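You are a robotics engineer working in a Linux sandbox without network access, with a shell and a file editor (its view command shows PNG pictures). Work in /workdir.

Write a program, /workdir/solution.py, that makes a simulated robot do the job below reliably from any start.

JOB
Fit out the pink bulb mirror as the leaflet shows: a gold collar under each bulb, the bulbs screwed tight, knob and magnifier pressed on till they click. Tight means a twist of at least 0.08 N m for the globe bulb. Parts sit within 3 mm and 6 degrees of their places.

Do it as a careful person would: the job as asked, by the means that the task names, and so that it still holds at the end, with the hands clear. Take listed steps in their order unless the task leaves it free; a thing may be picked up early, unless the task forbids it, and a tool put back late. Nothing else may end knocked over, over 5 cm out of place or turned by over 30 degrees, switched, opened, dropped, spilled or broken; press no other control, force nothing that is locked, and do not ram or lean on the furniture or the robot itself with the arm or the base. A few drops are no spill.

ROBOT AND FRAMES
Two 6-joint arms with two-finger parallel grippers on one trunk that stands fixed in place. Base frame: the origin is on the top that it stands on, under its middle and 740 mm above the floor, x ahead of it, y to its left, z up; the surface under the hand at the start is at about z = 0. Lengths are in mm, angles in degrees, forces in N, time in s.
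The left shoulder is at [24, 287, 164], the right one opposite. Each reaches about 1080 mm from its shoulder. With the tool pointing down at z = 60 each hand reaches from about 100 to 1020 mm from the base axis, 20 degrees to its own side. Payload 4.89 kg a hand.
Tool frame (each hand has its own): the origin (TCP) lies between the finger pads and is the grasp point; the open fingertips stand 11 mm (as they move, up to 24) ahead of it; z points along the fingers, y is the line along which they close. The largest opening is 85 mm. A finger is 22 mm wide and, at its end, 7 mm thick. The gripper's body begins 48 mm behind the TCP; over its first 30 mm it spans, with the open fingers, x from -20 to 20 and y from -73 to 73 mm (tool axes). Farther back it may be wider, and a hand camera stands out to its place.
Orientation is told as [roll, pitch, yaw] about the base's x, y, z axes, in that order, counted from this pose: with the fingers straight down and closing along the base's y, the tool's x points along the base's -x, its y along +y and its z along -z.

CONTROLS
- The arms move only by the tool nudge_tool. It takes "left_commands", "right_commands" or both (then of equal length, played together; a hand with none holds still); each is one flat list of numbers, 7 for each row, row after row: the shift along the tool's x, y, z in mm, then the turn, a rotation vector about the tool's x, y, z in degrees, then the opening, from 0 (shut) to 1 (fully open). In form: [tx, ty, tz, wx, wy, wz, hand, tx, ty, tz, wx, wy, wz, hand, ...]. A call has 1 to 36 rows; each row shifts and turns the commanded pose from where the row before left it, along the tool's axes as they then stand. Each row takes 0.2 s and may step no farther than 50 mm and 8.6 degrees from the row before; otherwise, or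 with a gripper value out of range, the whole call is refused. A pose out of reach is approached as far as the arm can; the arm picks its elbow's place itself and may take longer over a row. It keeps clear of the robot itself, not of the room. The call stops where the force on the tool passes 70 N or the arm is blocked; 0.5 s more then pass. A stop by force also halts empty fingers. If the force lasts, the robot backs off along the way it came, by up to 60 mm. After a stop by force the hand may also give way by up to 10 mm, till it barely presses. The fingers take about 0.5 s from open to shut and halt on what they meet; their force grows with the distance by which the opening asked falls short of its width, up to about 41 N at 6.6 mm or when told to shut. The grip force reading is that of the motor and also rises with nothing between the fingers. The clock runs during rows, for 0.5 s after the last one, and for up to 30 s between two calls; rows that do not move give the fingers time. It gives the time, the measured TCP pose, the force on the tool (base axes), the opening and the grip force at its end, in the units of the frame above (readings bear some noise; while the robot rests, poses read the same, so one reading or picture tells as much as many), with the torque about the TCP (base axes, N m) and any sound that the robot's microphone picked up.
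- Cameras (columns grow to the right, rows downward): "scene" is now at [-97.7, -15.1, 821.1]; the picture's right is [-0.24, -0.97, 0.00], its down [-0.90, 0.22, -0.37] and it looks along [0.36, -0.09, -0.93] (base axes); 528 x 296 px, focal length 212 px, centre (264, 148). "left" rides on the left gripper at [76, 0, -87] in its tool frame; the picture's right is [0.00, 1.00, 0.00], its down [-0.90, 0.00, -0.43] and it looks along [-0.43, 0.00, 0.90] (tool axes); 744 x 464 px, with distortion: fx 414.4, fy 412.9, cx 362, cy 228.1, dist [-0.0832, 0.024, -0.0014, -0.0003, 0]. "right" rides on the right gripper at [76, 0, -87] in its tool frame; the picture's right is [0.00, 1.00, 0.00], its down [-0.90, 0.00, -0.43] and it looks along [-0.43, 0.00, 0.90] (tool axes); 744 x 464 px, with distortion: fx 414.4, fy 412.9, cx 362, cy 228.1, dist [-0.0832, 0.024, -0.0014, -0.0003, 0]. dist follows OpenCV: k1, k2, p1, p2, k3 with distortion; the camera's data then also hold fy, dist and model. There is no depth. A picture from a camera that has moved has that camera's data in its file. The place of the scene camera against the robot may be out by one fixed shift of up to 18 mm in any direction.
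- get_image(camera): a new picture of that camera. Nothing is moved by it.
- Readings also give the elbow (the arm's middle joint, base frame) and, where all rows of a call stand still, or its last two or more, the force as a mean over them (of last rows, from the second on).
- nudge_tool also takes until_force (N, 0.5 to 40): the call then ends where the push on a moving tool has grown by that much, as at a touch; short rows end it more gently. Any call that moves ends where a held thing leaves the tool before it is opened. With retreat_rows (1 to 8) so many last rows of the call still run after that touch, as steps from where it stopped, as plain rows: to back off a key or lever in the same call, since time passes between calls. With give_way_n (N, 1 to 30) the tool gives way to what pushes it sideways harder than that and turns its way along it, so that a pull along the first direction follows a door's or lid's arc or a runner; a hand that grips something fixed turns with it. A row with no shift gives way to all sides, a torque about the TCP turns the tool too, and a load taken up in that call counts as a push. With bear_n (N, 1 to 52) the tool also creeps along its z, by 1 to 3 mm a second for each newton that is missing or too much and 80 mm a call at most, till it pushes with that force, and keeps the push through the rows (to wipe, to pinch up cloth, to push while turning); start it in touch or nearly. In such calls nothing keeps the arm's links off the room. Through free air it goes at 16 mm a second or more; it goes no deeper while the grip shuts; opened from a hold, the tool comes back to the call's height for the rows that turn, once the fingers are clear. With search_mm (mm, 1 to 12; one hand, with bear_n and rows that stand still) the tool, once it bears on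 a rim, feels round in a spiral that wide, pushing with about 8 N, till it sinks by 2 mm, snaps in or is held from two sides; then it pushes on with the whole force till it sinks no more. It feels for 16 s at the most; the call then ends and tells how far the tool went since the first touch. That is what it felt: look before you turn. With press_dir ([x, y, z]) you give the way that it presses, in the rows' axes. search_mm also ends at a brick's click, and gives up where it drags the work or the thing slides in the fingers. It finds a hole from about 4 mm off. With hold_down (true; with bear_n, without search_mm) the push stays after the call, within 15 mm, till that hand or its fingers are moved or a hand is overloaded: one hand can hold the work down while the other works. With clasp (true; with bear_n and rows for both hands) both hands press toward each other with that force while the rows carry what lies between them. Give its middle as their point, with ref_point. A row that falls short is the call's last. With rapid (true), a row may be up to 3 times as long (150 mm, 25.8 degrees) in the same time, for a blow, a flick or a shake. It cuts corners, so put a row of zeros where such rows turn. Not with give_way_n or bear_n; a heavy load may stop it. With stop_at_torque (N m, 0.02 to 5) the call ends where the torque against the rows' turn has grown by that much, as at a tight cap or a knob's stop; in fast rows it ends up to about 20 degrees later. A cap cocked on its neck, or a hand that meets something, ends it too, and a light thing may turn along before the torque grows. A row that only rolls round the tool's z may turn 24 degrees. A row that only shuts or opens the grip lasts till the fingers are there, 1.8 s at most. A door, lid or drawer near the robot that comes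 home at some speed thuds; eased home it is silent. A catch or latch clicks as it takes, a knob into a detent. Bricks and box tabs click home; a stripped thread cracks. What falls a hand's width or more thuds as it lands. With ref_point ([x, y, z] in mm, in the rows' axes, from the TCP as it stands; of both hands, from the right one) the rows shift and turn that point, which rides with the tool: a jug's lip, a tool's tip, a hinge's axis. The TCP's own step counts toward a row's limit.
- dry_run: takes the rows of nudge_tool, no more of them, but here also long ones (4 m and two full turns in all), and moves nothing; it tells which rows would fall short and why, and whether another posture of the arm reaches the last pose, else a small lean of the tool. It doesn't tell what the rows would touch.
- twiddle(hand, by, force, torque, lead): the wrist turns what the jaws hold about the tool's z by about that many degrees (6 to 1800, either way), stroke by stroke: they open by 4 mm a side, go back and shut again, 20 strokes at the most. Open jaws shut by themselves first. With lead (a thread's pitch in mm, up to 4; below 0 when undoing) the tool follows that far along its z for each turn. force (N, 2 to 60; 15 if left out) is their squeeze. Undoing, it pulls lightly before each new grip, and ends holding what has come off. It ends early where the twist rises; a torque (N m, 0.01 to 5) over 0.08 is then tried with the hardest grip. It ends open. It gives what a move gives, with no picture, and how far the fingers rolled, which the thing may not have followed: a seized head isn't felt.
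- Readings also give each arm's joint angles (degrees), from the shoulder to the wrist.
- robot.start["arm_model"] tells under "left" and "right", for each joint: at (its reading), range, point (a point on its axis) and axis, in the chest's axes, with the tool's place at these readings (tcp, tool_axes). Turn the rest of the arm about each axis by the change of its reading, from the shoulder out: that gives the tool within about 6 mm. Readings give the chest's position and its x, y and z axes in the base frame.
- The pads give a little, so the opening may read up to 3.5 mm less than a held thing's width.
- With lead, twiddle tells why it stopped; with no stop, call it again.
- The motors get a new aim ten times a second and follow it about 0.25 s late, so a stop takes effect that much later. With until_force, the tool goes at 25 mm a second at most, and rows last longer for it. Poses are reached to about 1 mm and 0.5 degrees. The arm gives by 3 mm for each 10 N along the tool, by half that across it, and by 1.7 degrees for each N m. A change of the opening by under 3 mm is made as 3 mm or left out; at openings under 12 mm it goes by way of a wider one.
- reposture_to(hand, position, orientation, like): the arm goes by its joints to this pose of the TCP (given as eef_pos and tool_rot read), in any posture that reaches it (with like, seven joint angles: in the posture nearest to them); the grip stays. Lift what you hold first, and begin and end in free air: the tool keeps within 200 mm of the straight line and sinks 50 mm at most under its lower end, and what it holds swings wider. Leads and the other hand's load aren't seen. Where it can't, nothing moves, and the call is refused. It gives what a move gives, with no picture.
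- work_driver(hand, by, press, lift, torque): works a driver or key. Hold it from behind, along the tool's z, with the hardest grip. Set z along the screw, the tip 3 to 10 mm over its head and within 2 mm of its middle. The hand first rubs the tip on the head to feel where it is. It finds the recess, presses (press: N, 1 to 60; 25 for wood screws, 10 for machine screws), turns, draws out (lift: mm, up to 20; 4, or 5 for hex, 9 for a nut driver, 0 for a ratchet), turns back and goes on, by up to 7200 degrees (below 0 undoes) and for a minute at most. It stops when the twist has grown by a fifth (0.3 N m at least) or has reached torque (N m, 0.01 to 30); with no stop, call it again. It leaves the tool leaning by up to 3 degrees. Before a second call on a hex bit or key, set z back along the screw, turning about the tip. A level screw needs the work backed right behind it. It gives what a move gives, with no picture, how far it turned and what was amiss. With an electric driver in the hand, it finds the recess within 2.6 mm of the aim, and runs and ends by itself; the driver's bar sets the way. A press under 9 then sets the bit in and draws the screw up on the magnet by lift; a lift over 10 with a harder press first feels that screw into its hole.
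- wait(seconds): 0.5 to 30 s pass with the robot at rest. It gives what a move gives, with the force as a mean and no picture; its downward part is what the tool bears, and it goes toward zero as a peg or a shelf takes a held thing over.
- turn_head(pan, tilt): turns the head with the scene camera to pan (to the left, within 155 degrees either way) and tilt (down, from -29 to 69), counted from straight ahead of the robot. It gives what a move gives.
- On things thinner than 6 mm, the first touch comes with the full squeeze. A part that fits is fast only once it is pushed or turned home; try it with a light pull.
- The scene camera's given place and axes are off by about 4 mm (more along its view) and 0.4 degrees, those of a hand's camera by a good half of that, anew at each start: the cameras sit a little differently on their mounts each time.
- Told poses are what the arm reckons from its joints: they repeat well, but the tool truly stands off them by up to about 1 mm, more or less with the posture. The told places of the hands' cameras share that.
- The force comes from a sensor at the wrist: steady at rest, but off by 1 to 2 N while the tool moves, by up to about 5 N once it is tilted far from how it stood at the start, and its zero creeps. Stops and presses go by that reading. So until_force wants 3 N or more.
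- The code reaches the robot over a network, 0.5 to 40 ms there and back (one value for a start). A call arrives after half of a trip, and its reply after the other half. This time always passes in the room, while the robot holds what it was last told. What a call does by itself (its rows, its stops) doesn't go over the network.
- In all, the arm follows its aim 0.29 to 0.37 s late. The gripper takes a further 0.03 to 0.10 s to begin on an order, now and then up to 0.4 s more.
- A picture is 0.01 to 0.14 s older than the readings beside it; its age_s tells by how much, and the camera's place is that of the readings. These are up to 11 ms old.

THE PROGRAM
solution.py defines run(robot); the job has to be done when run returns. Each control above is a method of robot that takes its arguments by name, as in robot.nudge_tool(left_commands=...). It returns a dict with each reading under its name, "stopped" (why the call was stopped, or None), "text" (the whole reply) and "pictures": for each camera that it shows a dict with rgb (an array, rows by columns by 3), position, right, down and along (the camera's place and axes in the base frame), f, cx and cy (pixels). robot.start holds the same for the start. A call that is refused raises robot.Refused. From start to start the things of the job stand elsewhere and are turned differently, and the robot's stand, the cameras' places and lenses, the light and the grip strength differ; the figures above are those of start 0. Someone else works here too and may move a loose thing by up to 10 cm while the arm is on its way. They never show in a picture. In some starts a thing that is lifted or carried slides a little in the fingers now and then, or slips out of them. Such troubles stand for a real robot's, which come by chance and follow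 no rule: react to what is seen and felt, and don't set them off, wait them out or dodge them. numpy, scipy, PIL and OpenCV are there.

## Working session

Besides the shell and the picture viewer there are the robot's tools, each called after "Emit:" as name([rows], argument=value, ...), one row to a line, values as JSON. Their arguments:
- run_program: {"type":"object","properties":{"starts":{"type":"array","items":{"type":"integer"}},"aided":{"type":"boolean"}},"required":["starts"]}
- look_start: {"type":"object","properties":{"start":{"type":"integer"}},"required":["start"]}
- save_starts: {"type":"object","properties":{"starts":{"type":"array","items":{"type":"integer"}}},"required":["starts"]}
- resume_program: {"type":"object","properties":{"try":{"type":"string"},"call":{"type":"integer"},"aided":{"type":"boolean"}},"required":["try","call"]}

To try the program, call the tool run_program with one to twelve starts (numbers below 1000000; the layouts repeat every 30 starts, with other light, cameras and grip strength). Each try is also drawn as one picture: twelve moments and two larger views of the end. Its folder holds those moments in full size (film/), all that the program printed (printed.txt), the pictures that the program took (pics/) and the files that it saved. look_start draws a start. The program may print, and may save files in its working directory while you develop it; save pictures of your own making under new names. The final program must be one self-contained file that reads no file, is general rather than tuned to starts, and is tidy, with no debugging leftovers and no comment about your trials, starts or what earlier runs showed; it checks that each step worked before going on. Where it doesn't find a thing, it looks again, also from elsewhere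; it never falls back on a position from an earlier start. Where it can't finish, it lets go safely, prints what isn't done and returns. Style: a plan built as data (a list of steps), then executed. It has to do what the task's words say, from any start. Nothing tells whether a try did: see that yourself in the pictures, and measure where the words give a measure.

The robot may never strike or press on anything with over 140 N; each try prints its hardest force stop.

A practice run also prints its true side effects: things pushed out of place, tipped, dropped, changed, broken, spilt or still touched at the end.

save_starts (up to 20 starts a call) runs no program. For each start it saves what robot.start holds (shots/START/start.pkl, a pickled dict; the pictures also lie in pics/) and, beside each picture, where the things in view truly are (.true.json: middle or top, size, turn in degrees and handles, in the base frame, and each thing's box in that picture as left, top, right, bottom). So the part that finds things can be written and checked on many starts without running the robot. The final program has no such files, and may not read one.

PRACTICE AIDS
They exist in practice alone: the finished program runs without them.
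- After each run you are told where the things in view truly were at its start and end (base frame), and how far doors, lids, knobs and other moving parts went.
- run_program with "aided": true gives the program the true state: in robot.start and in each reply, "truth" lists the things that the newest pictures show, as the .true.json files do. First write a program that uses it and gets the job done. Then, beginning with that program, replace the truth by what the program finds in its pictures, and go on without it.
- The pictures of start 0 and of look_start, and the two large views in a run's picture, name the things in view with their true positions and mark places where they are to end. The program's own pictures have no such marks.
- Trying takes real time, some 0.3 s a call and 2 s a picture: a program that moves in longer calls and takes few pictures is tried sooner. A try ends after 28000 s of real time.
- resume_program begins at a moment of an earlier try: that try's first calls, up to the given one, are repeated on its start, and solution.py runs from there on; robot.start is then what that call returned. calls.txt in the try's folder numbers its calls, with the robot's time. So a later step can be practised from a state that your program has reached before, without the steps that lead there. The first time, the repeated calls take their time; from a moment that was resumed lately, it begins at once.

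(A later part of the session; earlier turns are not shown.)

```bash
cd /workdir && wc -l src/*.py && cat build.sh
```

```text
  172 src/a_geo.py
  132 src/b_arm.py
  153 src/c_view.py
  186 src/e_shape.py
   92 src/f_kit.py
  143 src/g_find.py
  252 src/h_rig.py
  156 src/i_bench.py
  532 src/j_job.py
 1818 total
#!/bin/bash
# ./build.sh [-o out] [extra files]: concatenate src/* (+ extras) into solution.py
cd /workdir
out=solution.py
if [ "$1" = "-o" ]; then out=$2; shift 2; fi
python3 - "$out" src/*.py "$@" <<'P'
import sys
open(sys.argv[1],'w').write("\n\n\n".join(open(f).read().strip("\n") for f in sys.argv[2:])+"\n")
P
python3 -m py_compile $out && wc -l $out
```

```bash
cd /workdir && cat src/a_geo.py src/b_arm.py
```

```text
"""Fit out the pink bulb mirror: collars, dimmer knob, magnifier and bulbs, in the leaflet's order.

One arm works at a time while the other is stowed. Everything is found with the hand cameras, by
fitting the parts' known shapes to the edges in the pictures. Lengths are in mm, angles in degrees.
"""
from contextlib import suppress
from dataclasses import dataclass
from functools import cached_property, partial
from itertools import product
from typing import Callable

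import cv2
import numpy as np
from scipy.spatial.transform import Rotation

# ------------------------------------------------------------------------------------------------
# Poses: 4 x 4 matrices, singly or in stacks
# ------------------------------------------------------------------------------------------------

X, Y, Z = np.eye(3)
DOWN = np.diag([-1.0, 1, -1, 1])
MIRRORED = np.diag([1.0, -1, 1, 1])


def shift(offset):
    offset = np.asarray(offset, float)
    pose = np.broadcast_to(np.eye(4), offset.shape[:-1] + (4, 4)).copy()
    pose[..., :3, 3] = offset
    return pose


def turn(axis, angle=1.0):
    vector = np.asarray(angle, float)[..., None] * axis
    pose = shift(np.zeros(vector.shape))
    matrices = Rotation.from_rotvec(vector.reshape(-1, 3), degrees=True).as_matrix()
    pose[..., :3, :3] = matrices.reshape(vector.shape + (3,))
    return pose


def turn_vector(pose):
    return Rotation.from_matrix(pose[..., :3, :3]).as_rotvec(degrees=True)


def turn_onto(source, target):
    """The least turn that takes one unit vector onto another."""
    axis = np.cross(source, target)
    if length(axis) < 1e-9:
        axis = square_to(source)
    return turn(unit(axis), angle_between(source, target))


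def levelled(pose, axis, spot):
    """The pose brought to a spot, with its z turned onto an axis by the least turn."""
    return shift(spot) @ turn_onto(axis_of(pose), axis) @ shift(-origin(pose)) @ pose


def inverse(pose):
    return np.linalg.inv(pose)


def origin(pose):
    return pose[..., :3, 3]


def axis_of(pose):
    return pose[..., :3, 2]


def rotate(pose, vectors):
    return np.asarray(vectors, float) @ np.swapaxes(pose[..., :3, :3], -1, -2)


def place(pose, points):
    points = np.asarray(points, float)
    return rotate(pose, points) + (origin(pose)[..., None, :] if points.ndim > 1 else origin(pose))


def length(vectors):
    return np.sqrt(np.einsum("...i,...i", vectors, vectors))


def unit(vectors):
    vectors = np.asarray(vectors, float)
    return vectors / np.maximum(length(vectors), 1e-9)[..., None]


def square_to(vector):
    return unit(np.cross(vector, X if abs(vector[0]) < 0.9 else Y))


def angle_between(first, second):
    return np.degrees(np.arccos(np.clip(np.einsum("...i,...i", first, second), -1, 1)))


def wrapped(angle):
    return (angle + 180) % 360 - 180


def circle(count):
    angles = np.linspace(0, 2 * np.pi, count, endpoint=False)
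    return np.stack([np.cos(angles), np.sin(angles), 0 * angles], -1)


def grid(*values):
    """Every combination of the values, as one flat array for each of them."""
    return [column.ravel().astype(float) for column in np.meshgrid(*values, indexing="ij")]


def straight(start, goal, step):
    """Poses along the straight way from start (left out) to goal."""
    way, twist = origin(goal) - origin(start), turn_vector(inverse(start) @ goal)
    count = max(1, int(np.ceil(max(length(way) / step, length(twist) / 8))))
    shares = np.arange(1, count + 1) / count
    return shift(shares[:, None] * way) @ start @ turn(twist, shares)


# ------------------------------------------------------------------------------------------------
# Obstacles: each gives the distance of points from it, below zero inside
# ------------------------------------------------------------------------------------------------

def box(pose, low, high):
    back, middle, half = inverse(pose), np.add(high, low) / 2, np.subtract(high, low) / 2

    def distance(points):
        beyond = np.abs(place(back, points) - middle) - half
        return length(np.maximum(beyond, 0)) + np.minimum(beyond.max(-1), 0)
    return distance


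def drum(pose, radius, bottom, top):
    back = inverse(pose)

    def distance(points):
        local = place(back, points)
        out = length(local[..., :2]) - radius
        over = np.abs(local[..., 2] - (top + bottom) / 2) - (top - bottom) / 2
        return np.hypot(np.maximum(out, 0), np.maximum(over, 0)) + np.minimum(np.maximum(out, over), 0)
    return distance


def rod(start, end, radius):
    start, way = np.asarray(start, float), np.subtract(end, start)

    def distance(points):
        share = np.clip((points - start) @ way / max(way @ way, 1e-9), 0, 1)
        return length(points - start - share[..., None] * way) - radius
    return distance


def table(points):
    return points[..., 2]


def beads(start, end, radius, spacing=None):
    """A row of spheres (x, y, z, radius) from start to end."""
    count = int(np.ceil(length(np.subtract(end, start)) / (spacing or radius))) + 1
    return np.c_[np.linspace(start, end, count), np.full(count, radius)]


def moved(pose, spheres):
    centres = place(pose, spheres[:, :3])
    return np.concatenate([centres, np.broadcast_to(spheres[:, 3:], centres.shape[:-1] + (1,))], -1)


def clearance(spheres, obstacles):
    """The least gap between each set of spheres and the obstacles."""
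    gaps = np.full(spheres.shape[:-2], np.inf)
    for distance in obstacles:
        gaps = np.minimum(gaps, (distance(spheres[..., :3]) - spheres[..., 3]).min(-1))
    return gaps


# ------------------------------------------------------------------------------------------------
# The robot's body. The left arm is the mirror image of the right one.
# ------------------------------------------------------------------------------------------------

SHOULDER = np.array([60, -420, 163.9])
UPPER_ARM, FOREARM, WRIST_ASIDE, WRIST_AHEAD, TOOL_REACH = 425, 392, 134, 100, 242
JOINT_LOW = np.array([-168, -92, 22, -62, 18, -173])
JOINT_HIGH = np.array([168, 108, 163, 268, 162, 173])
STOWED = np.array([-160, -10, 90, 80, 90, 0.0])
READY = np.array([15, -22, 108, 86, 90, 0.0])
FULL_OPENING, BERTH = 85.0, 26
CAMERA = np.array([76, 0, -87.0])
CAMERA_LEAN = 25.3
CAMERA_SIGHT = rotate(turn(Y, -CAMERA_LEAN), Z)
OTHER = {"left": "right", "right": "left"}

LINKS = [
    beads((0, 0, -150), (0, 0, 20), 64),
    np.r_[beads((0, 38, 0), (0, 158, 0), 60), beads((0, 138, 50), (0, 138, 400), 52)],
    np.r_[beads((0, 27, 0), (0, 147, 0), 56), beads((0, 7, 50), (0, 7, 390), 40)],
    np.r_[beads((0, -13, 0), (0, 127, 0), 41), beads((-20, 134, 0), (80, 134, 0), 41)],
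    beads((0, 0, 20), (0, 0, -110), 41),
]
GRIPPER_BODY = np.array([(0, 0, -128, 40), (0, 0, -104, 40), (0, 0, -84, 30), (-44, 0, -103, 28),
                         (82, 0, -98, 22), (55, 0, -108, 13), (0, 48, -70, 27), (0, -48, -70, 27)], float)
HEAD_POLE = [drum(np.eye(4), 48, 0, 88), box(np.eye(4), (-115, -24, 80), (80, 24, 110)),
             rod((-10, 0, 100), (-150, 0, 760), 24), rod((-150, 0, 840), (-90, 0, 840), 90)]


def upright(yaw, pitch=0.0):
    """The tool pointing down, pitched and then turned about the vertical."""
    return turn(Z, yaw) @ turn(Y, pitch) @ DOWN


def fingertip(opening):
    """How far the fingertips stand ahead of the TCP: they advance as they shut."""
    return min(24.2, np.sqrt(57.15 ** 2 - (opening / 2 - 4.9) ** 2) - 32.4)


def finger(opening):
    """Spheres over the surface of the finger on the tool's +y side."""
    side, tip = opening / 2, fingertip(opening)
    rows = [beads((x, side + y, tip), (x, side + y, tip - 36), 0, 6) for x in (-11, 0, 11) for y in (0, 7.5)]
    for x in (-7, 7):
        rows += [beads((x, side + 10, tip - 7), (x, side + 17, tip - 36), 0, 6),
                 beads((x, side + 10, tip - 42), (x, side + 25, tip - 51), 8),
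                 beads((x, side + 26, tip - 59), (x, 61, -84), 8)]
    return np.concatenate(rows)


def gripper(opening):
    """Spheres that make up the gripper, in the tool's frame."""
    one = finger(opening)
    return np.r_[one, one * (1, -1, 1, 1), GRIPPER_BODY + (0, 0, 0, 3)]


def as_right(hand, pose):
    return pose if hand == "right" else MIRRORED @ pose @ MIRRORED


def foot_of(hand):
    return SHOULDER * (1, 1 if hand == "right" else -1, 0)


def chain(joints):
    """The poses of the right arm's links, and last of its tool."""
    q = np.moveaxis(np.asarray(joints, float), -1, 0)
    poses = [shift(SHOULDER) @ turn(Z, q[0])]
    for step in (turn(Y, q[1]), shift(UPPER_ARM * Z) @ turn(Y, q[2]), shift(FOREARM * Z) @ turn(Y, -q[3]),
                 shift((WRIST_AHEAD, WRIST_ASIDE, 0)) @ turn(X, 90 - q[4]),
                 shift(-TOOL_REACH * Z) @ DOWN @ turn(Z, q[5])):
        poses.append(poses[-1] @ step)
    return poses


def tool_at(hand, joints):
    return as_right(hand, chain(joints)[-1])


def joints_for(hand, tools):
    """Joint angles for a stack of tool poses, elbow up; NaN where a pose is out of reach."""
    tools = as_right(hand, tools)
    along = axis_of(tools)
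    wrist = origin(tools) - TOOL_REACH * along - SHOULDER
    radius = length(wrist[:, :2])
    with np.errstate(invalid="ignore", divide="ignore"):
        pan = np.arctan2(wrist[:, 1], wrist[:, 0]) - np.arcsin(WRIST_ASIDE / radius)
        ahead = np.stack([np.cos(pan), np.sin(pan), 0 * pan], -1)
        aside = np.cross(Z, ahead)
        link = unit(np.cross(along, aside))
        inner = wrist - WRIST_AHEAD * link
        out, up = (inner * ahead).sum(1), inner[:, 2]
        elbow = np.arccos((out ** 2 + up ** 2 - UPPER_ARM ** 2 - FOREARM ** 2) / (2 * UPPER_ARM * FOREARM))
        lift = np.arctan2(out, up) - np.arctan2(FOREARM * np.sin(elbow), UPPER_ARM + FOREARM * np.cos(elbow))
        dip = np.arctan2(-link[:, 2], (link * ahead).sum(1))
        swing = np.arccos((along * aside).sum(1))
        roll = np.arctan2((link * tools[:, :3, 1]).sum(1), -(link * tools[:, :3, 0]).sum(1))
        joints = np.degrees(np.stack([pan, lift, elbow, lift + elbow - dip, swing, roll], -1))
    joints[np.isnan(joints).any(1) | (radius < WRIST_ASIDE + 15)] = np.nan
    return joints


def joint_room(joints):
    """How far the joints are from the ends of their ranges, with a degree counted as 3 mm."""
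    return 3 * np.minimum(joints - JOINT_LOW, JOINT_HIGH - joints).min(1)


def link_spheres(hand, joints):
    spheres = np.concatenate([moved(pose, link) for pose, link in zip(chain(joints), LINKS)], -2)
    return spheres if hand == "right" else spheres * (1, -1, 1, 1)


def self_clearance(joints):
    """The gap between the outer end of an arm and its own inner links."""
    poses = chain(joints)
    links = [moved(pose, link) for pose, link in zip(poses, LINKS)]
    body = moved(poses[-1], np.r_[GRIPPER_BODY, [(0, 35, -10, 30), (0, -35, -10, 30)]])
    gaps = []
    for outer, inner in ((links[3:] + [body], links[:2]), ([links[4], body], links[2:3])):
        first, second = np.concatenate(outer, -2)[:, :, None], np.concatenate(inner, -2)[:, None]
        gaps.append((length(first[..., :3] - second[..., :3]) - first[..., 3] - second[..., 3]).min((1, 2)))
    return np.minimum(*gaps)


def robot_around(hand):
    """What the working arm has to keep clear of on the robot: the head's pole and, with the berth
    that the robot gives them, the base, shoulder and upper arm of the stowed arm."""
    other = OTHER[hand]
    upper_arm = as_right(other, chain(STOWED)[1] @ shift(138 * Y))
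    foot, shoulder, elbow = foot_of(other), origin(upper_arm), place(upper_arm, UPPER_ARM * Z)
    return [drum(shift(foot), 76 + BERTH, 0, 25 + BERTH), rod(foot, foot + 184 * Z, 60 + BERTH),
            rod(foot + SHOULDER[2] * Z, shoulder, 60 + BERTH), rod(shoulder, elbow, 50 + BERTH)] + HEAD_POLE
```

```bash
cd /workdir && ./build.sh dev/log.py && cat src/c_view.py src/e_shape.py src/f_kit.py
```

```text
1915 solution.py
# ------------------------------------------------------------------------------------------------
# Pictures
# ------------------------------------------------------------------------------------------------

FAINT_EDGE, GLARE, WHITE = 4.0, 220, 240
EDGE_BINS = 8
SIGHT_STEPS = np.cumsum(np.linspace(0.7, 12, 40))
CHART_HEIGHT, CHART_STEP = 15.0, 1.25
CHART_LOW, CHART_HIGH = np.array([-120, -640]), np.array([760, 640])


def sample(image, pixels):
    """The image's values at pixels (column, row) of any shape; zero outside."""
    flat = pixels.reshape(-1, 2).astype(np.float32)
    padded = np.r_[flat, np.zeros((64 - len(flat) % 64, 2), np.float32)].reshape(-1, 64, 2)
    values = cv2.remap(image, padded, None, cv2.INTER_LINEAR).reshape((-1,) + image.shape[2:])
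    return values[:len(flat)].reshape(pixels.shape[:-1] + image.shape[2:])


def slopes(image):
    return cv2.Sobel(image, -1, 1, 0, scale=1 / 8), cv2.Sobel(image, -1, 0, 1, scale=1 / 8)


def edge_field(image):
    """For each pixel, a complex number: twice the edge's normal angle, and its clearness from 0 to 1."""
    across, down = slopes(image)
    field = (across ** 2 - down ** 2).sum(-1) + 2j * (across * down).sum(-1)
    return field / (np.abs(field) + FAINT_EDGE ** 2)


class View:
    """One picture of a hand camera, with the tool's pose and opening at that moment."""

    def __init__(self, picture, tool, opening, mount, gain):
        self.tool = tool
        self.rgb = cv2.GaussianBlur(np.float32(gain * picture["rgb"]), (0, 0), 0.7)
        self.slopes = slopes(self.rgb)
        self.glare = cv2.erode(np.uint8(self.rgb.mean(-1) > GLARE), np.ones((5, 5), np.uint8))
        self.focus = np.array([picture["f"], picture["fy"]])
        self.centre = np.array([picture["cx"], picture["cy"]])
        self.distortion = np.asarray(picture["dist"], float)
        self.told = shift(picture["position"])
        self.told[:3, :3] = Rotation.from_matrix(np.c_[picture["right"], picture["down"], picture["along"]]).as_matrix()
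        self.remount(mount)
        self.clear = self.beside_fingers(opening)

    def remount(self, mount):
        """Allow for how the camera truly sits against its told place."""
        self.camera = self.told @ mount
        self.eye = origin(self.camera)

    def project(self, points):
        local = (points - self.eye) @ self.camera[:3, :3]
        depth = np.maximum(local[..., 2], 1)
        x, y = np.clip(local[..., 0] / depth, -1.5, 1.5), np.clip(local[..., 1] / depth, -1.5, 1.5)
        k1, k2, p1, p2, k3 = self.distortion
        square = x * x + y * y
        swell = 1 + square * (k1 + square * (k2 + square * k3)) + 2 * (p1 * y + p2 * x)
        return np.stack([x * swell + p2 * square, y * swell + p1 * square], -1) * self.focus + self.centre

    def beside_fingers(self, opening):
        """A mask of the pixels that the fingers don't cover."""
        mask = np.zeros(self.rgb.shape[:2], np.uint8)
        mask[3:-3, 3:-3] = 1
        one = finger(opening)
        bulge = np.r_[np.eye(3), -np.eye(3)]
        for spheres in (one, one * (1, -1, 1, 1)):
            for group in (spheres[spheres[:, 2] > fingertip(opening) - 44], spheres[spheres[:, 3] > 0]):
                points = group[:, None, :3] + (group[:, None, 3:] + 2.5) * bulge
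                pixels = self.project(place(self.tool, points.reshape(-1, 3)))
                cv2.fillConvexPoly(mask, cv2.convexHull(pixels.round().astype(np.int32)), 0)
        return mask

    def covers(self, point, margin=0):
        pixel = self.project(point)
        return bool((pixel > -margin).all() and (pixel < np.array(self.clear.shape[::-1]) + margin).all())

    def shows(self, points, blockers=()):
        """Which points are in the picture with no finger or blocker in front of them."""
        shown = sample(self.clear, self.project(points)) > 0
        if len(blockers) and shown.any():
            middle = points[shown].mean(0)
            sight = middle + SIGHT_STEPS[:, None] * unit(self.eye - middle)
            width = length(points[shown] - middle).max() + 5
            rays = points[shown, None] + SIGHT_STEPS[:, None] * unit(self.eye - points[shown])[:, None]
            gaps = [distance(rays).min(-1) for distance in blockers if distance(sight).min() < width]
            shown[shown] = np.min(gaps + [np.zeros(len(rays))], 0) > -0.3
        return shown

    def colours(self, points, blockers=()):
        return sample(self.rgb, self.project(points[self.shows(points, blockers)]))

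    def normals(self, points, tangents):
        """Where points of an outline are in the picture, and the directions across it there."""
        pixels = self.project(points)
        along = unit(self.project(points + 0.3 * tangents) - pixels)
        return pixels, np.stack([along[..., 1], -along[..., 0]], -1)

    def strength(self, pixels, normals):
        """How steeply the colour changes along the normals, less its change at right angles to them."""
        across, down = (sample(slope, pixels) for slope in self.slopes)
        x, y = normals[..., :1], normals[..., 1:]
        return np.maximum(length(across * x + down * y) - 0.7 * length(across * y - down * x), 0)

    def nearest_edges(self, pixels, normals, reach):
        """For each pixel, how far along its normal the likeliest edge is, and how clear that is."""
        offsets = np.arange(-reach - 1, reach + 1.01, 0.5)
        strength = self.strength(pixels[:, None] + offsets[:, None] * normals[:, None], normals[:, None])
        before, at, after = strength[:, :-2], strength[:, 1:-1], strength[:, 2:]
        clearness = np.where((at > before) & (at >= after), at ** 2 / (at ** 2 + FAINT_EDGE ** 2), 0)
        merit = clearness * at ** 0.3 * np.exp(-0.7 * (offsets[1:-1] / reach) ** 2)
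        best = np.arange(len(pixels)), merit.argmax(1)
        between = 0.25 * (after - before)[best] / np.maximum((2 * at - before - after)[best], 1e-6)
        return offsets[1:-1][best[1]] + np.clip(between, -0.25, 0.25), clearness[best]

    def steepness(self, points):
        """The steepest change of colour within a few pixels of each point; infinite where it doesn't show."""
        steepest = cv2.dilate(np.hypot(*(length(slope) for slope in self.slopes)), np.ones((7, 7), np.uint8))
        return np.where(self.shows(points), sample(steepest, self.project(points)), np.inf)

    def edge_maps(self, spread):
        """For each direction, how much likelier than chance an edge is within so many pixels."""
        field = edge_field(self.rgb)
        maps = []
        for angle in np.arange(EDGE_BINS) * 2 * np.pi / EDGE_BINS:
            agreeing = np.clip(3 * (field * np.exp(-1j * angle)).real - 2, 0, 1).astype(np.float32)
            disc = cv2.getStructuringElement(cv2.MORPH_ELLIPSE, (2 * spread + 1,) * 2)
            maps.append((cv2.dilate(cv2.blur(agreeing, (2, 2)), disc) - 0.4) * self.clear)
        return np.array(maps, np.float32)

    @cached_property
    def chart(self):
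        """The edges of the picture as seen from straight above: the lowest corner, and the edge field."""
        reach = 1.15 * (self.eye[2] - CHART_HEIGHT)
        low, high = np.maximum(self.eye[:2] - reach, CHART_LOW), np.minimum(self.eye[:2] + reach, CHART_HIGH)
        y, x = np.meshgrid(*(np.arange(low[i], high[i], CHART_STEP) for i in (1, 0)), indexing="ij")
        pixels = self.project(np.stack([x, y, np.full(x.shape, CHART_HEIGHT)], -1))
        clear = cv2.erode(sample(self.clear, pixels), np.ones((3, 3), np.uint8))
        return low, edge_field(sample(self.rgb, pixels)) * clear

    def circles(self, radius, height, least):
        """Level circles of this radius at this height that show at least so clearly: (clearness, centre)."""
        low, field = self.chart
        scale = (self.eye[2] - CHART_HEIGHT) / max(self.eye[2] - height, 60)
        size = radius * scale / CHART_STEP
        y, x = np.mgrid[-int(size) - 3:int(size) + 4, -int(size) - 3:int(size) + 4]
        ring = np.exp(-0.5 * (np.hypot(x, y) - size) ** 2 + 2j * np.arctan2(y, x))
        ring /= np.abs(ring).sum()
        votes = cv2.filter2D(np.float32(field.real), -1, ring.real) + cv2.filter2D(np.float32(field.imag), -1, ring.imag)
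        rows, columns = np.nonzero((votes >= least) & (votes == cv2.dilate(votes, np.ones((15, 15), np.uint8))))
        charted = np.c_[low + np.c_[columns, rows] * CHART_STEP, np.full(len(rows), CHART_HEIGHT)]
        return list(zip(votes[rows, columns], self.eye + (charted - self.eye) / scale))

# ------------------------------------------------------------------------------------------------
# Shapes, and fitting them to pictures. An outline is a pair: points, and the tangents there.
# ------------------------------------------------------------------------------------------------

EDGE_SCATTER, VIEW_SLACK = 1.5, 0.5


def joined(outlines):
    return tuple(np.concatenate(column) for column in zip(*outlines))


def carried(pose, outline):
    return place(pose, outline[0]), rotate(pose, outline[1])


def hoop(radius, height, spacing=2.5):
    ring = circle(max(8, int(2 * np.pi * radius / spacing)))
    return radius * ring + height * Z, np.cross(Z, ring)


def line(start, end, spacing):
    way = np.subtract(end, start, dtype=float)
    count = max(1, int(round(length(way) / spacing)))
    return start + (np.arange(count)[:, None] + 0.5) / count * way, np.tile(unit(way), (count, 1))


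def oblong(low, high, height, spacing):
    corners = np.array([(low[0], low[1], height), (high[0], low[1], height),
                        (high[0], high[1], height), (low[0], high[1], height)], float)
    return joined(line(start, end, spacing) for start, end in zip(corners, np.roll(corners, -1, 0)))


class Turned:
    """A solid of revolution about z: a closed profile of (radius, height), with a ball at the origin if given."""
    GRAIN, MARGIN = 0.25, 8

    def __init__(self, profile, rims, flanks, ball=0.0):
        self.profile, self.ball = np.array(profile, float), ball
        self.rims = [hoop(*self.profile[index]) for index in rims]
        self.flanks = [self.profile[index:index + 2] for index in flanks]
        self.radius, self.top = np.maximum(self.profile.max(0), ball)
        self.spheres = np.r_[[(*point, 0) for corner in self.profile for point in hoop(*corner, 9)[0]], [(0, 0, 0, ball)]]
        self.high = np.array([self.radius, self.top]) + self.MARGIN
        self.low = np.array([-self.high[0], min(self.profile[:, 1].min(), -ball) - self.MARGIN])
        inside = np.zeros(self.cells(self.high)[::-1] + 1, np.uint8)
        for side in (1, -1):
            cv2.fillPoly(inside, [self.cells(self.profile * (side, 1))], 1)
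        if ball:
            cv2.circle(inside, self.cells(np.zeros(2)), int(ball / self.GRAIN), 1, -1)
        gaps = [cv2.distanceTransform(mask, cv2.DIST_L2, cv2.DIST_MASK_PRECISE) for mask in (1 - inside, inside)]
        self.gaps = (gaps[0] - np.maximum(gaps[1] - 1, 0)) * self.GRAIN

    def cells(self, points):
        return ((points - self.low) / self.GRAIN).round().astype(np.int32)

    def solid(self, pose):
        back = inverse(pose)

        def distance(points):
            local = place(back, points)
            flat = np.stack([length(local[..., :2]), local[..., 2]], -1)
            near = np.clip(flat, self.low, self.high)
            cells = self.cells(near)
            return self.gaps[cells[..., 1], cells[..., 0]] + length(flat - near)
        return distance

    def outline(self, eye):
        """The rims, and the contours that the flanks and the ball have from this eye."""
        outlines = list(self.rims)
        out, aside = unit(eye * (1, 1, 0)), unit(np.cross(Z, eye))
        for (r0, z0), (r1, z1) in self.flanks:
            cosine = (r0 + (r1 - r0) / (z1 - z0) * (eye[2] - z0)) / max(length(eye[:2]), 1e-6)
            for sine in np.sqrt(1 - cosine ** 2) * np.array([1, -1]) if abs(cosine) < 0.98 else ():
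                spoke = cosine * out + sine * aside
                outlines.append(line(r0 * spoke + z0 * Z, r1 * spoke + z1 * Z, 1.5))
        if self.ball:
            share = self.ball / length(eye)
            outlines.append(carried(turn_onto(Z, unit(eye)), hoop(self.ball * np.sqrt(1 - share ** 2), self.ball * share)))
        return joined(outlines)

    def seen(self, pose, view, blockers=()):
        """The part of the outline that shows in a view, in the shape's own frame."""
        points, tangents = self.outline(place(inverse(pose), view.eye))
        shown = view.shows(place(pose, points), [self.solid(pose), *blockers])
        return points[shown], tangents[shown]


class Assembly:
    """A thing of blocks with turned pieces on them; its sketch is a sparse outline to search for."""

    def __init__(self, edges, blocks, pieces=(), sketch=None):
        self.edges, self.blocks, self.pieces, self.sketch = edges, blocks, pieces, sketch

    def solids(self, pose):
        return ([box(pose @ where, low, high) for where, low, high in self.blocks]
                + [piece.solid(pose @ where) for where, piece in self.pieces])

    def seen(self, pose, view, blockers=()):
        shown = view.shows(place(pose, self.edges[0]), [*self.solids(pose), *blockers])
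        outlines = [(self.edges[0][shown], self.edges[1][shown])]
        return joined(outlines + [carried(where, piece.seen(pose @ where, view, blockers)) for where, piece in self.pieces])


@dataclass
class Fit:
    """A fitted pose, with the share of the outline that lies on edges."""
    pose: np.ndarray
    support: float


def nudged(pose, change, axes=np.eye(4)):
    """The pose shifted along, and turned about, axes through its own origin."""
    return (shift(origin(pose) + rotate(axes, change[..., :3])) @ turn(rotate(axes, change[..., 3:]))
            @ shift(-origin(pose)) @ pose)


def fit(shape, pose, views, slack, reaches=(5, 3, 2, 1.5), blockers=(), axes=np.eye(4), mount_slack=None):
    """Move a shape till its outline lies on the views' edges.

    slack tells by how much the pose may be off, along and about the axes. With mount_slack, the
    camera's place on its mount is fitted too. Each picture as a whole may be off by a pixel or so,
    and an edge that is missing in glare doesn't count against the fit.
    """
    slack = np.r_[slack, np.zeros(6) if mount_slack is None else mount_slack, np.full(2 * len(views), VIEW_SLACK)]
    steps = np.eye(len(slack))[slack > 0]
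    stiffness = np.diag((EDGE_SCATTER / slack[slack > 0]) ** 2)
    mounts = [inverse(view.told) @ view.camera for view in views]

    def posed(change):
        if mount_slack is not None:
            for view, mount in zip(views, mounts):
                view.remount(mount @ nudged(np.eye(4), change[6:12]))
        return nudged(pose, change[:6], axes)

    def pixels_of(outlines, change):
        now = posed(change)
        return [view.project(place(now, outline[0])) + slip
                for view, outline, slip in zip(views, outlines, change[12:].reshape(-1, 2))]

    change = np.zeros(len(slack))
    for reach in reaches:
        now = posed(change)
        outlines = [shape.seen(now, view, blockers) for view in views]
        pixels = pixels_of(outlines, change)
        normals = [view.normals(*carried(now, outline))[1] for view, outline in zip(views, outlines)]
        offsets, clearness = joined(view.nearest_edges(*pair, reach) for view, *pair in zip(views, pixels, normals))
        if len(offsets) < 20:
            return Fit(now, 0.0)
        dazzled = np.concatenate([sample(view.glare, spots) for view, spots in zip(views, pixels)])
        pixels, normals = np.concatenate(pixels), np.concatenate(normals)
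        rates = np.array([((np.concatenate(pixels_of(outlines, change + 0.01 * step)) - pixels) * normals).sum(1) / 0.01
                          for step in steps]).T
        misses = offsets
        for _ in range(4):
            weighted = rates.T * clearness / (1 + (misses / (0.4 * reach)) ** 2) ** 2
            amounts = np.linalg.solve(weighted @ rates + stiffness, weighted @ offsets - stiffness @ steps @ change)
            misses = offsets - rates @ amounts
        change += amounts @ steps
    matched = clearness * (np.abs(misses) < 1)
    excused = min(0.3, np.mean(dazzled * (1 - matched)))
    return Fit(posed(change), matched.mean() / (1 - excused))


def rank(outline, poses, views, spread):
    """For each pose, how well the outline meets edges in the views, give or take so many pixels."""
    scores = np.zeros(len(poses))
    for view in views:
        maps = view.edge_maps(spread)
        for chunk in np.array_split(np.arange(len(poses)), len(poses) // 2000 + 1):
            pixels, normals = view.normals(*carried(poses[chunk], outline))
            bins = np.round(np.arctan2(normals[..., 1], normals[..., 0]) * EDGE_BINS / np.pi).astype(int) % EDGE_BINS
            cells = np.clip(pixels.round().astype(int), 0, np.array(maps.shape[:0:-1]) - 1)
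            scores[chunk] += maps[bins, cells[..., 1], cells[..., 0]].sum(1)
    return scores


def hunt(shape, guess, views, spans, blockers=()):
    """Search the table for a big thing, so far (along x, along y, turned) from the guess."""
    poses = guess[None]
    for step in (9, 3):
        x, y, yaw = grid(*(np.arange(-span, span + 1e-3, size) for span, size in zip(spans, (step, step, 0.4 * step))))
        poses = (shift(np.c_[x, y, 0 * x])[:, None] @ poses @ turn(Z, yaw)[:, None]).reshape(-1, 4, 4)
        scores = rank(shape.sketch, poses, views, spread=step // 2 + 1)
        poses, spans = poses[np.argsort(-scores)[:40]], (6, 6, 2.4)
    return fit(shape, poses[0], views, (5, 5, 0, 0, 0, 3), blockers=blockers)

# ------------------------------------------------------------------------------------------------
# The kit's measures
# ------------------------------------------------------------------------------------------------

FRAME_TOP, SOCKET_TOP, RACK_TOP = 28.0, 52.0, 30.0
SOCKETS = [shift((u, v, 0)) for u, v in ((0, 102), (118, 60), (-118, 60), (118, -45), (-118, -45))]
SHAFT, STUD = shift((62, -104, 0)), shift((-55, -102, 0))
GLOBE, BULB_TIP = 22.5, 55.5
RACK_HOLES = [shift((57.8 * place_in_row, 0, 0)) for place_in_row in range(-2, 3)]
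BULB_LYING, LEAFLET_LEAN = turn(Y, 71.8), turn(Y, 28.6)

SOCKET_SHAPE = Turned([(13, 28), (13, 50.3), (11.6, 52), (8.8, 52), (7.3, 50.3), (7.3, 28)], (0, 1, 4), (0,))
SHAFT_SHAPE = Turned([(7, 28), (7, 31), (3, 31), (3, 42.8), (2, 44), (0, 44), (0, 28)], (1,), (2,))
STUD_SHAPE = Turned([(9, 28), (9, 31), (5, 31), (5, 37.8), (4, 39), (0, 39), (0, 28)], (1,), (2,))
GLOBE_SHAPE = Turned([(0, 0)], (), (), GLOBE)
GLASS_EDGE = oblong((-83.3, -65.3), (83.3, 68.9), 29.5, 4)
FRAME = Assembly(
    GLASS_EDGE, [(np.eye(4), (-150, -135, 0), (150, 135, FRAME_TOP))],
    [(where, SOCKET_SHAPE) for where in SOCKETS] + [(SHAFT, SHAFT_SHAPE), (STUD, STUD_SHAPE)],
    sketch=joined([oblong((-149, -134), (149, 134), FRAME_TOP, 35), oblong((-83.3, -65.3), (83.3, 68.9), 29.5, 30)]
                  + [carried(where, hoop(7.3, 50.3, 6)) for where in SOCKETS]))
RACK = Assembly(
    joined([oblong((-142, -28), (142, 28), RACK_TOP, 5)] + [carried(hole, hoop(7.6, RACK_TOP)) for hole in RACK_HOLES]),
    [(np.eye(4), (-142, -28, 0), (142, 28, RACK_TOP))],
    sketch=joined([oblong((-142, -28), (142, 28), RACK_TOP, 25)]
                  + [carried(hole, hoop(7.6, RACK_TOP, 6)) for hole in RACK_HOLES]))
LEAFLET = Assembly(
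    carried(LEAFLET_LEAN @ turn(Y, -90), oblong((0, -210), (302, 210), 0, 8)),
    [(LEAFLET_LEAN, (0, -210, 0), (5, 210, 302)), (np.eye(4), (0, -210, 0), (193, 210, 3))],
    sketch=carried(LEAFLET_LEAN @ turn(Y, -90), oblong((0, -210), (302, 210), 0, 22)))


def is_gold(colours):
    return np.percentile(colours[:, 1] / (colours[:, 2] + 5), 75) > 1.15


def is_slate(colours):
    red, _, blue = np.median(colours, 0)
    return red < 1.05 * blue and red < 200 and colours.sum(1).std() < 0.16 * colours.sum(1).mean()


def is_white(colours):
    middle = np.median(colours, 0)
    return middle.mean() > 135 and middle.max() < 1.4 * middle.min() and colours.mean(1).std() < 55


@dataclass(frozen=True, eq=False)
class Kind:
    """A kind of loose part. rim is its plainest circle (radius, height); skin, points that show its colour."""
    name: str
    shape: Turned
    rim: tuple
    skin: np.ndarray
    has_colour: Callable


COLLAR = Kind("collar", Turned([(13.6, 0), (22, 0), (22, 9.6), (18, 14), (13.6, 14)], (1, 2, 3, 4), (1,)),
              (22, 8), np.r_[hoop(15.8, 14)[0], hoop(20, 11.9)[0]], is_gold)
KNOB = Kind("knob", Turned([(0, 0), (14, 0.5), (14, 17.3), (12.5, 19), (0, 19)], (1, 2, 3), (1,)),
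            (13.7, 17), np.r_[hoop(4, 19)[0], hoop(9, 19)[0]], is_slate)
MAGNIFIER = Kind("magnifier", Turned([(0, 0), (26, 0), (26, 12.7), (25, 14), (23, 14), (0, 14)], (1, 2, 4), (1,)),
                 (25.5, 12), hoop(24.3, 14)[0], is_white)
BULB = Kind("bulb", Turned([(0, -BULB_TIP), (2.5, -BULB_TIP), (6.9, -51), (6.9, -33), (9.5, -33), (10.7, -26.5),
                               (17.6, -14), (0, 0)], (4,), (1, 2, 4, 5), GLOBE),
            (GLOBE, 0), np.r_[hoop(8, 21.2)[0], hoop(15, 17)[0]], is_white)
KINDS = (COLLAR, KNOB, MAGNIFIER, BULB)

# A flat part that has fallen may lie upside down.
OVERTURNED = {
    COLLAR: Kind("overturned collar", Turned([(13.6, 0), (18, 0), (22, 4.4), (22, 14), (13.6, 14)], (2, 3, 4), (2,)),
                 (22, 13), np.r_[hoop(15.8, 14)[0], hoop(20, 14)[0]], is_gold),
    KNOB: Kind("overturned knob", Turned([(0, 0), (12.5, 0), (14, 1.7), (14, 19), (3.3, 19), (0, 6)], (2, 3, 4), (2,)),
               (14, 18), hoop(9, 19)[0], is_slate),
    MAGNIFIER: Kind("overturned magnifier", Turned([(0, 0), (26, 1.3), (26, 14), (5.3, 14), (0, 6)], (1, 2, 3), (1,)),
                    (26, 13), hoop(16, 14)[0], is_white),
}


@dataclass(eq=False)
class Part:
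    """A part at a pose, and how well the pictures bear that out."""
    kind: Kind
    pose: np.ndarray
    support: float = 1.0

    @property
    def middle(self):
        return place(self.pose, self.kind.rim[1] * Z)

    @property
    def solid(self):
        return self.kind.shape.solid(self.pose)
```

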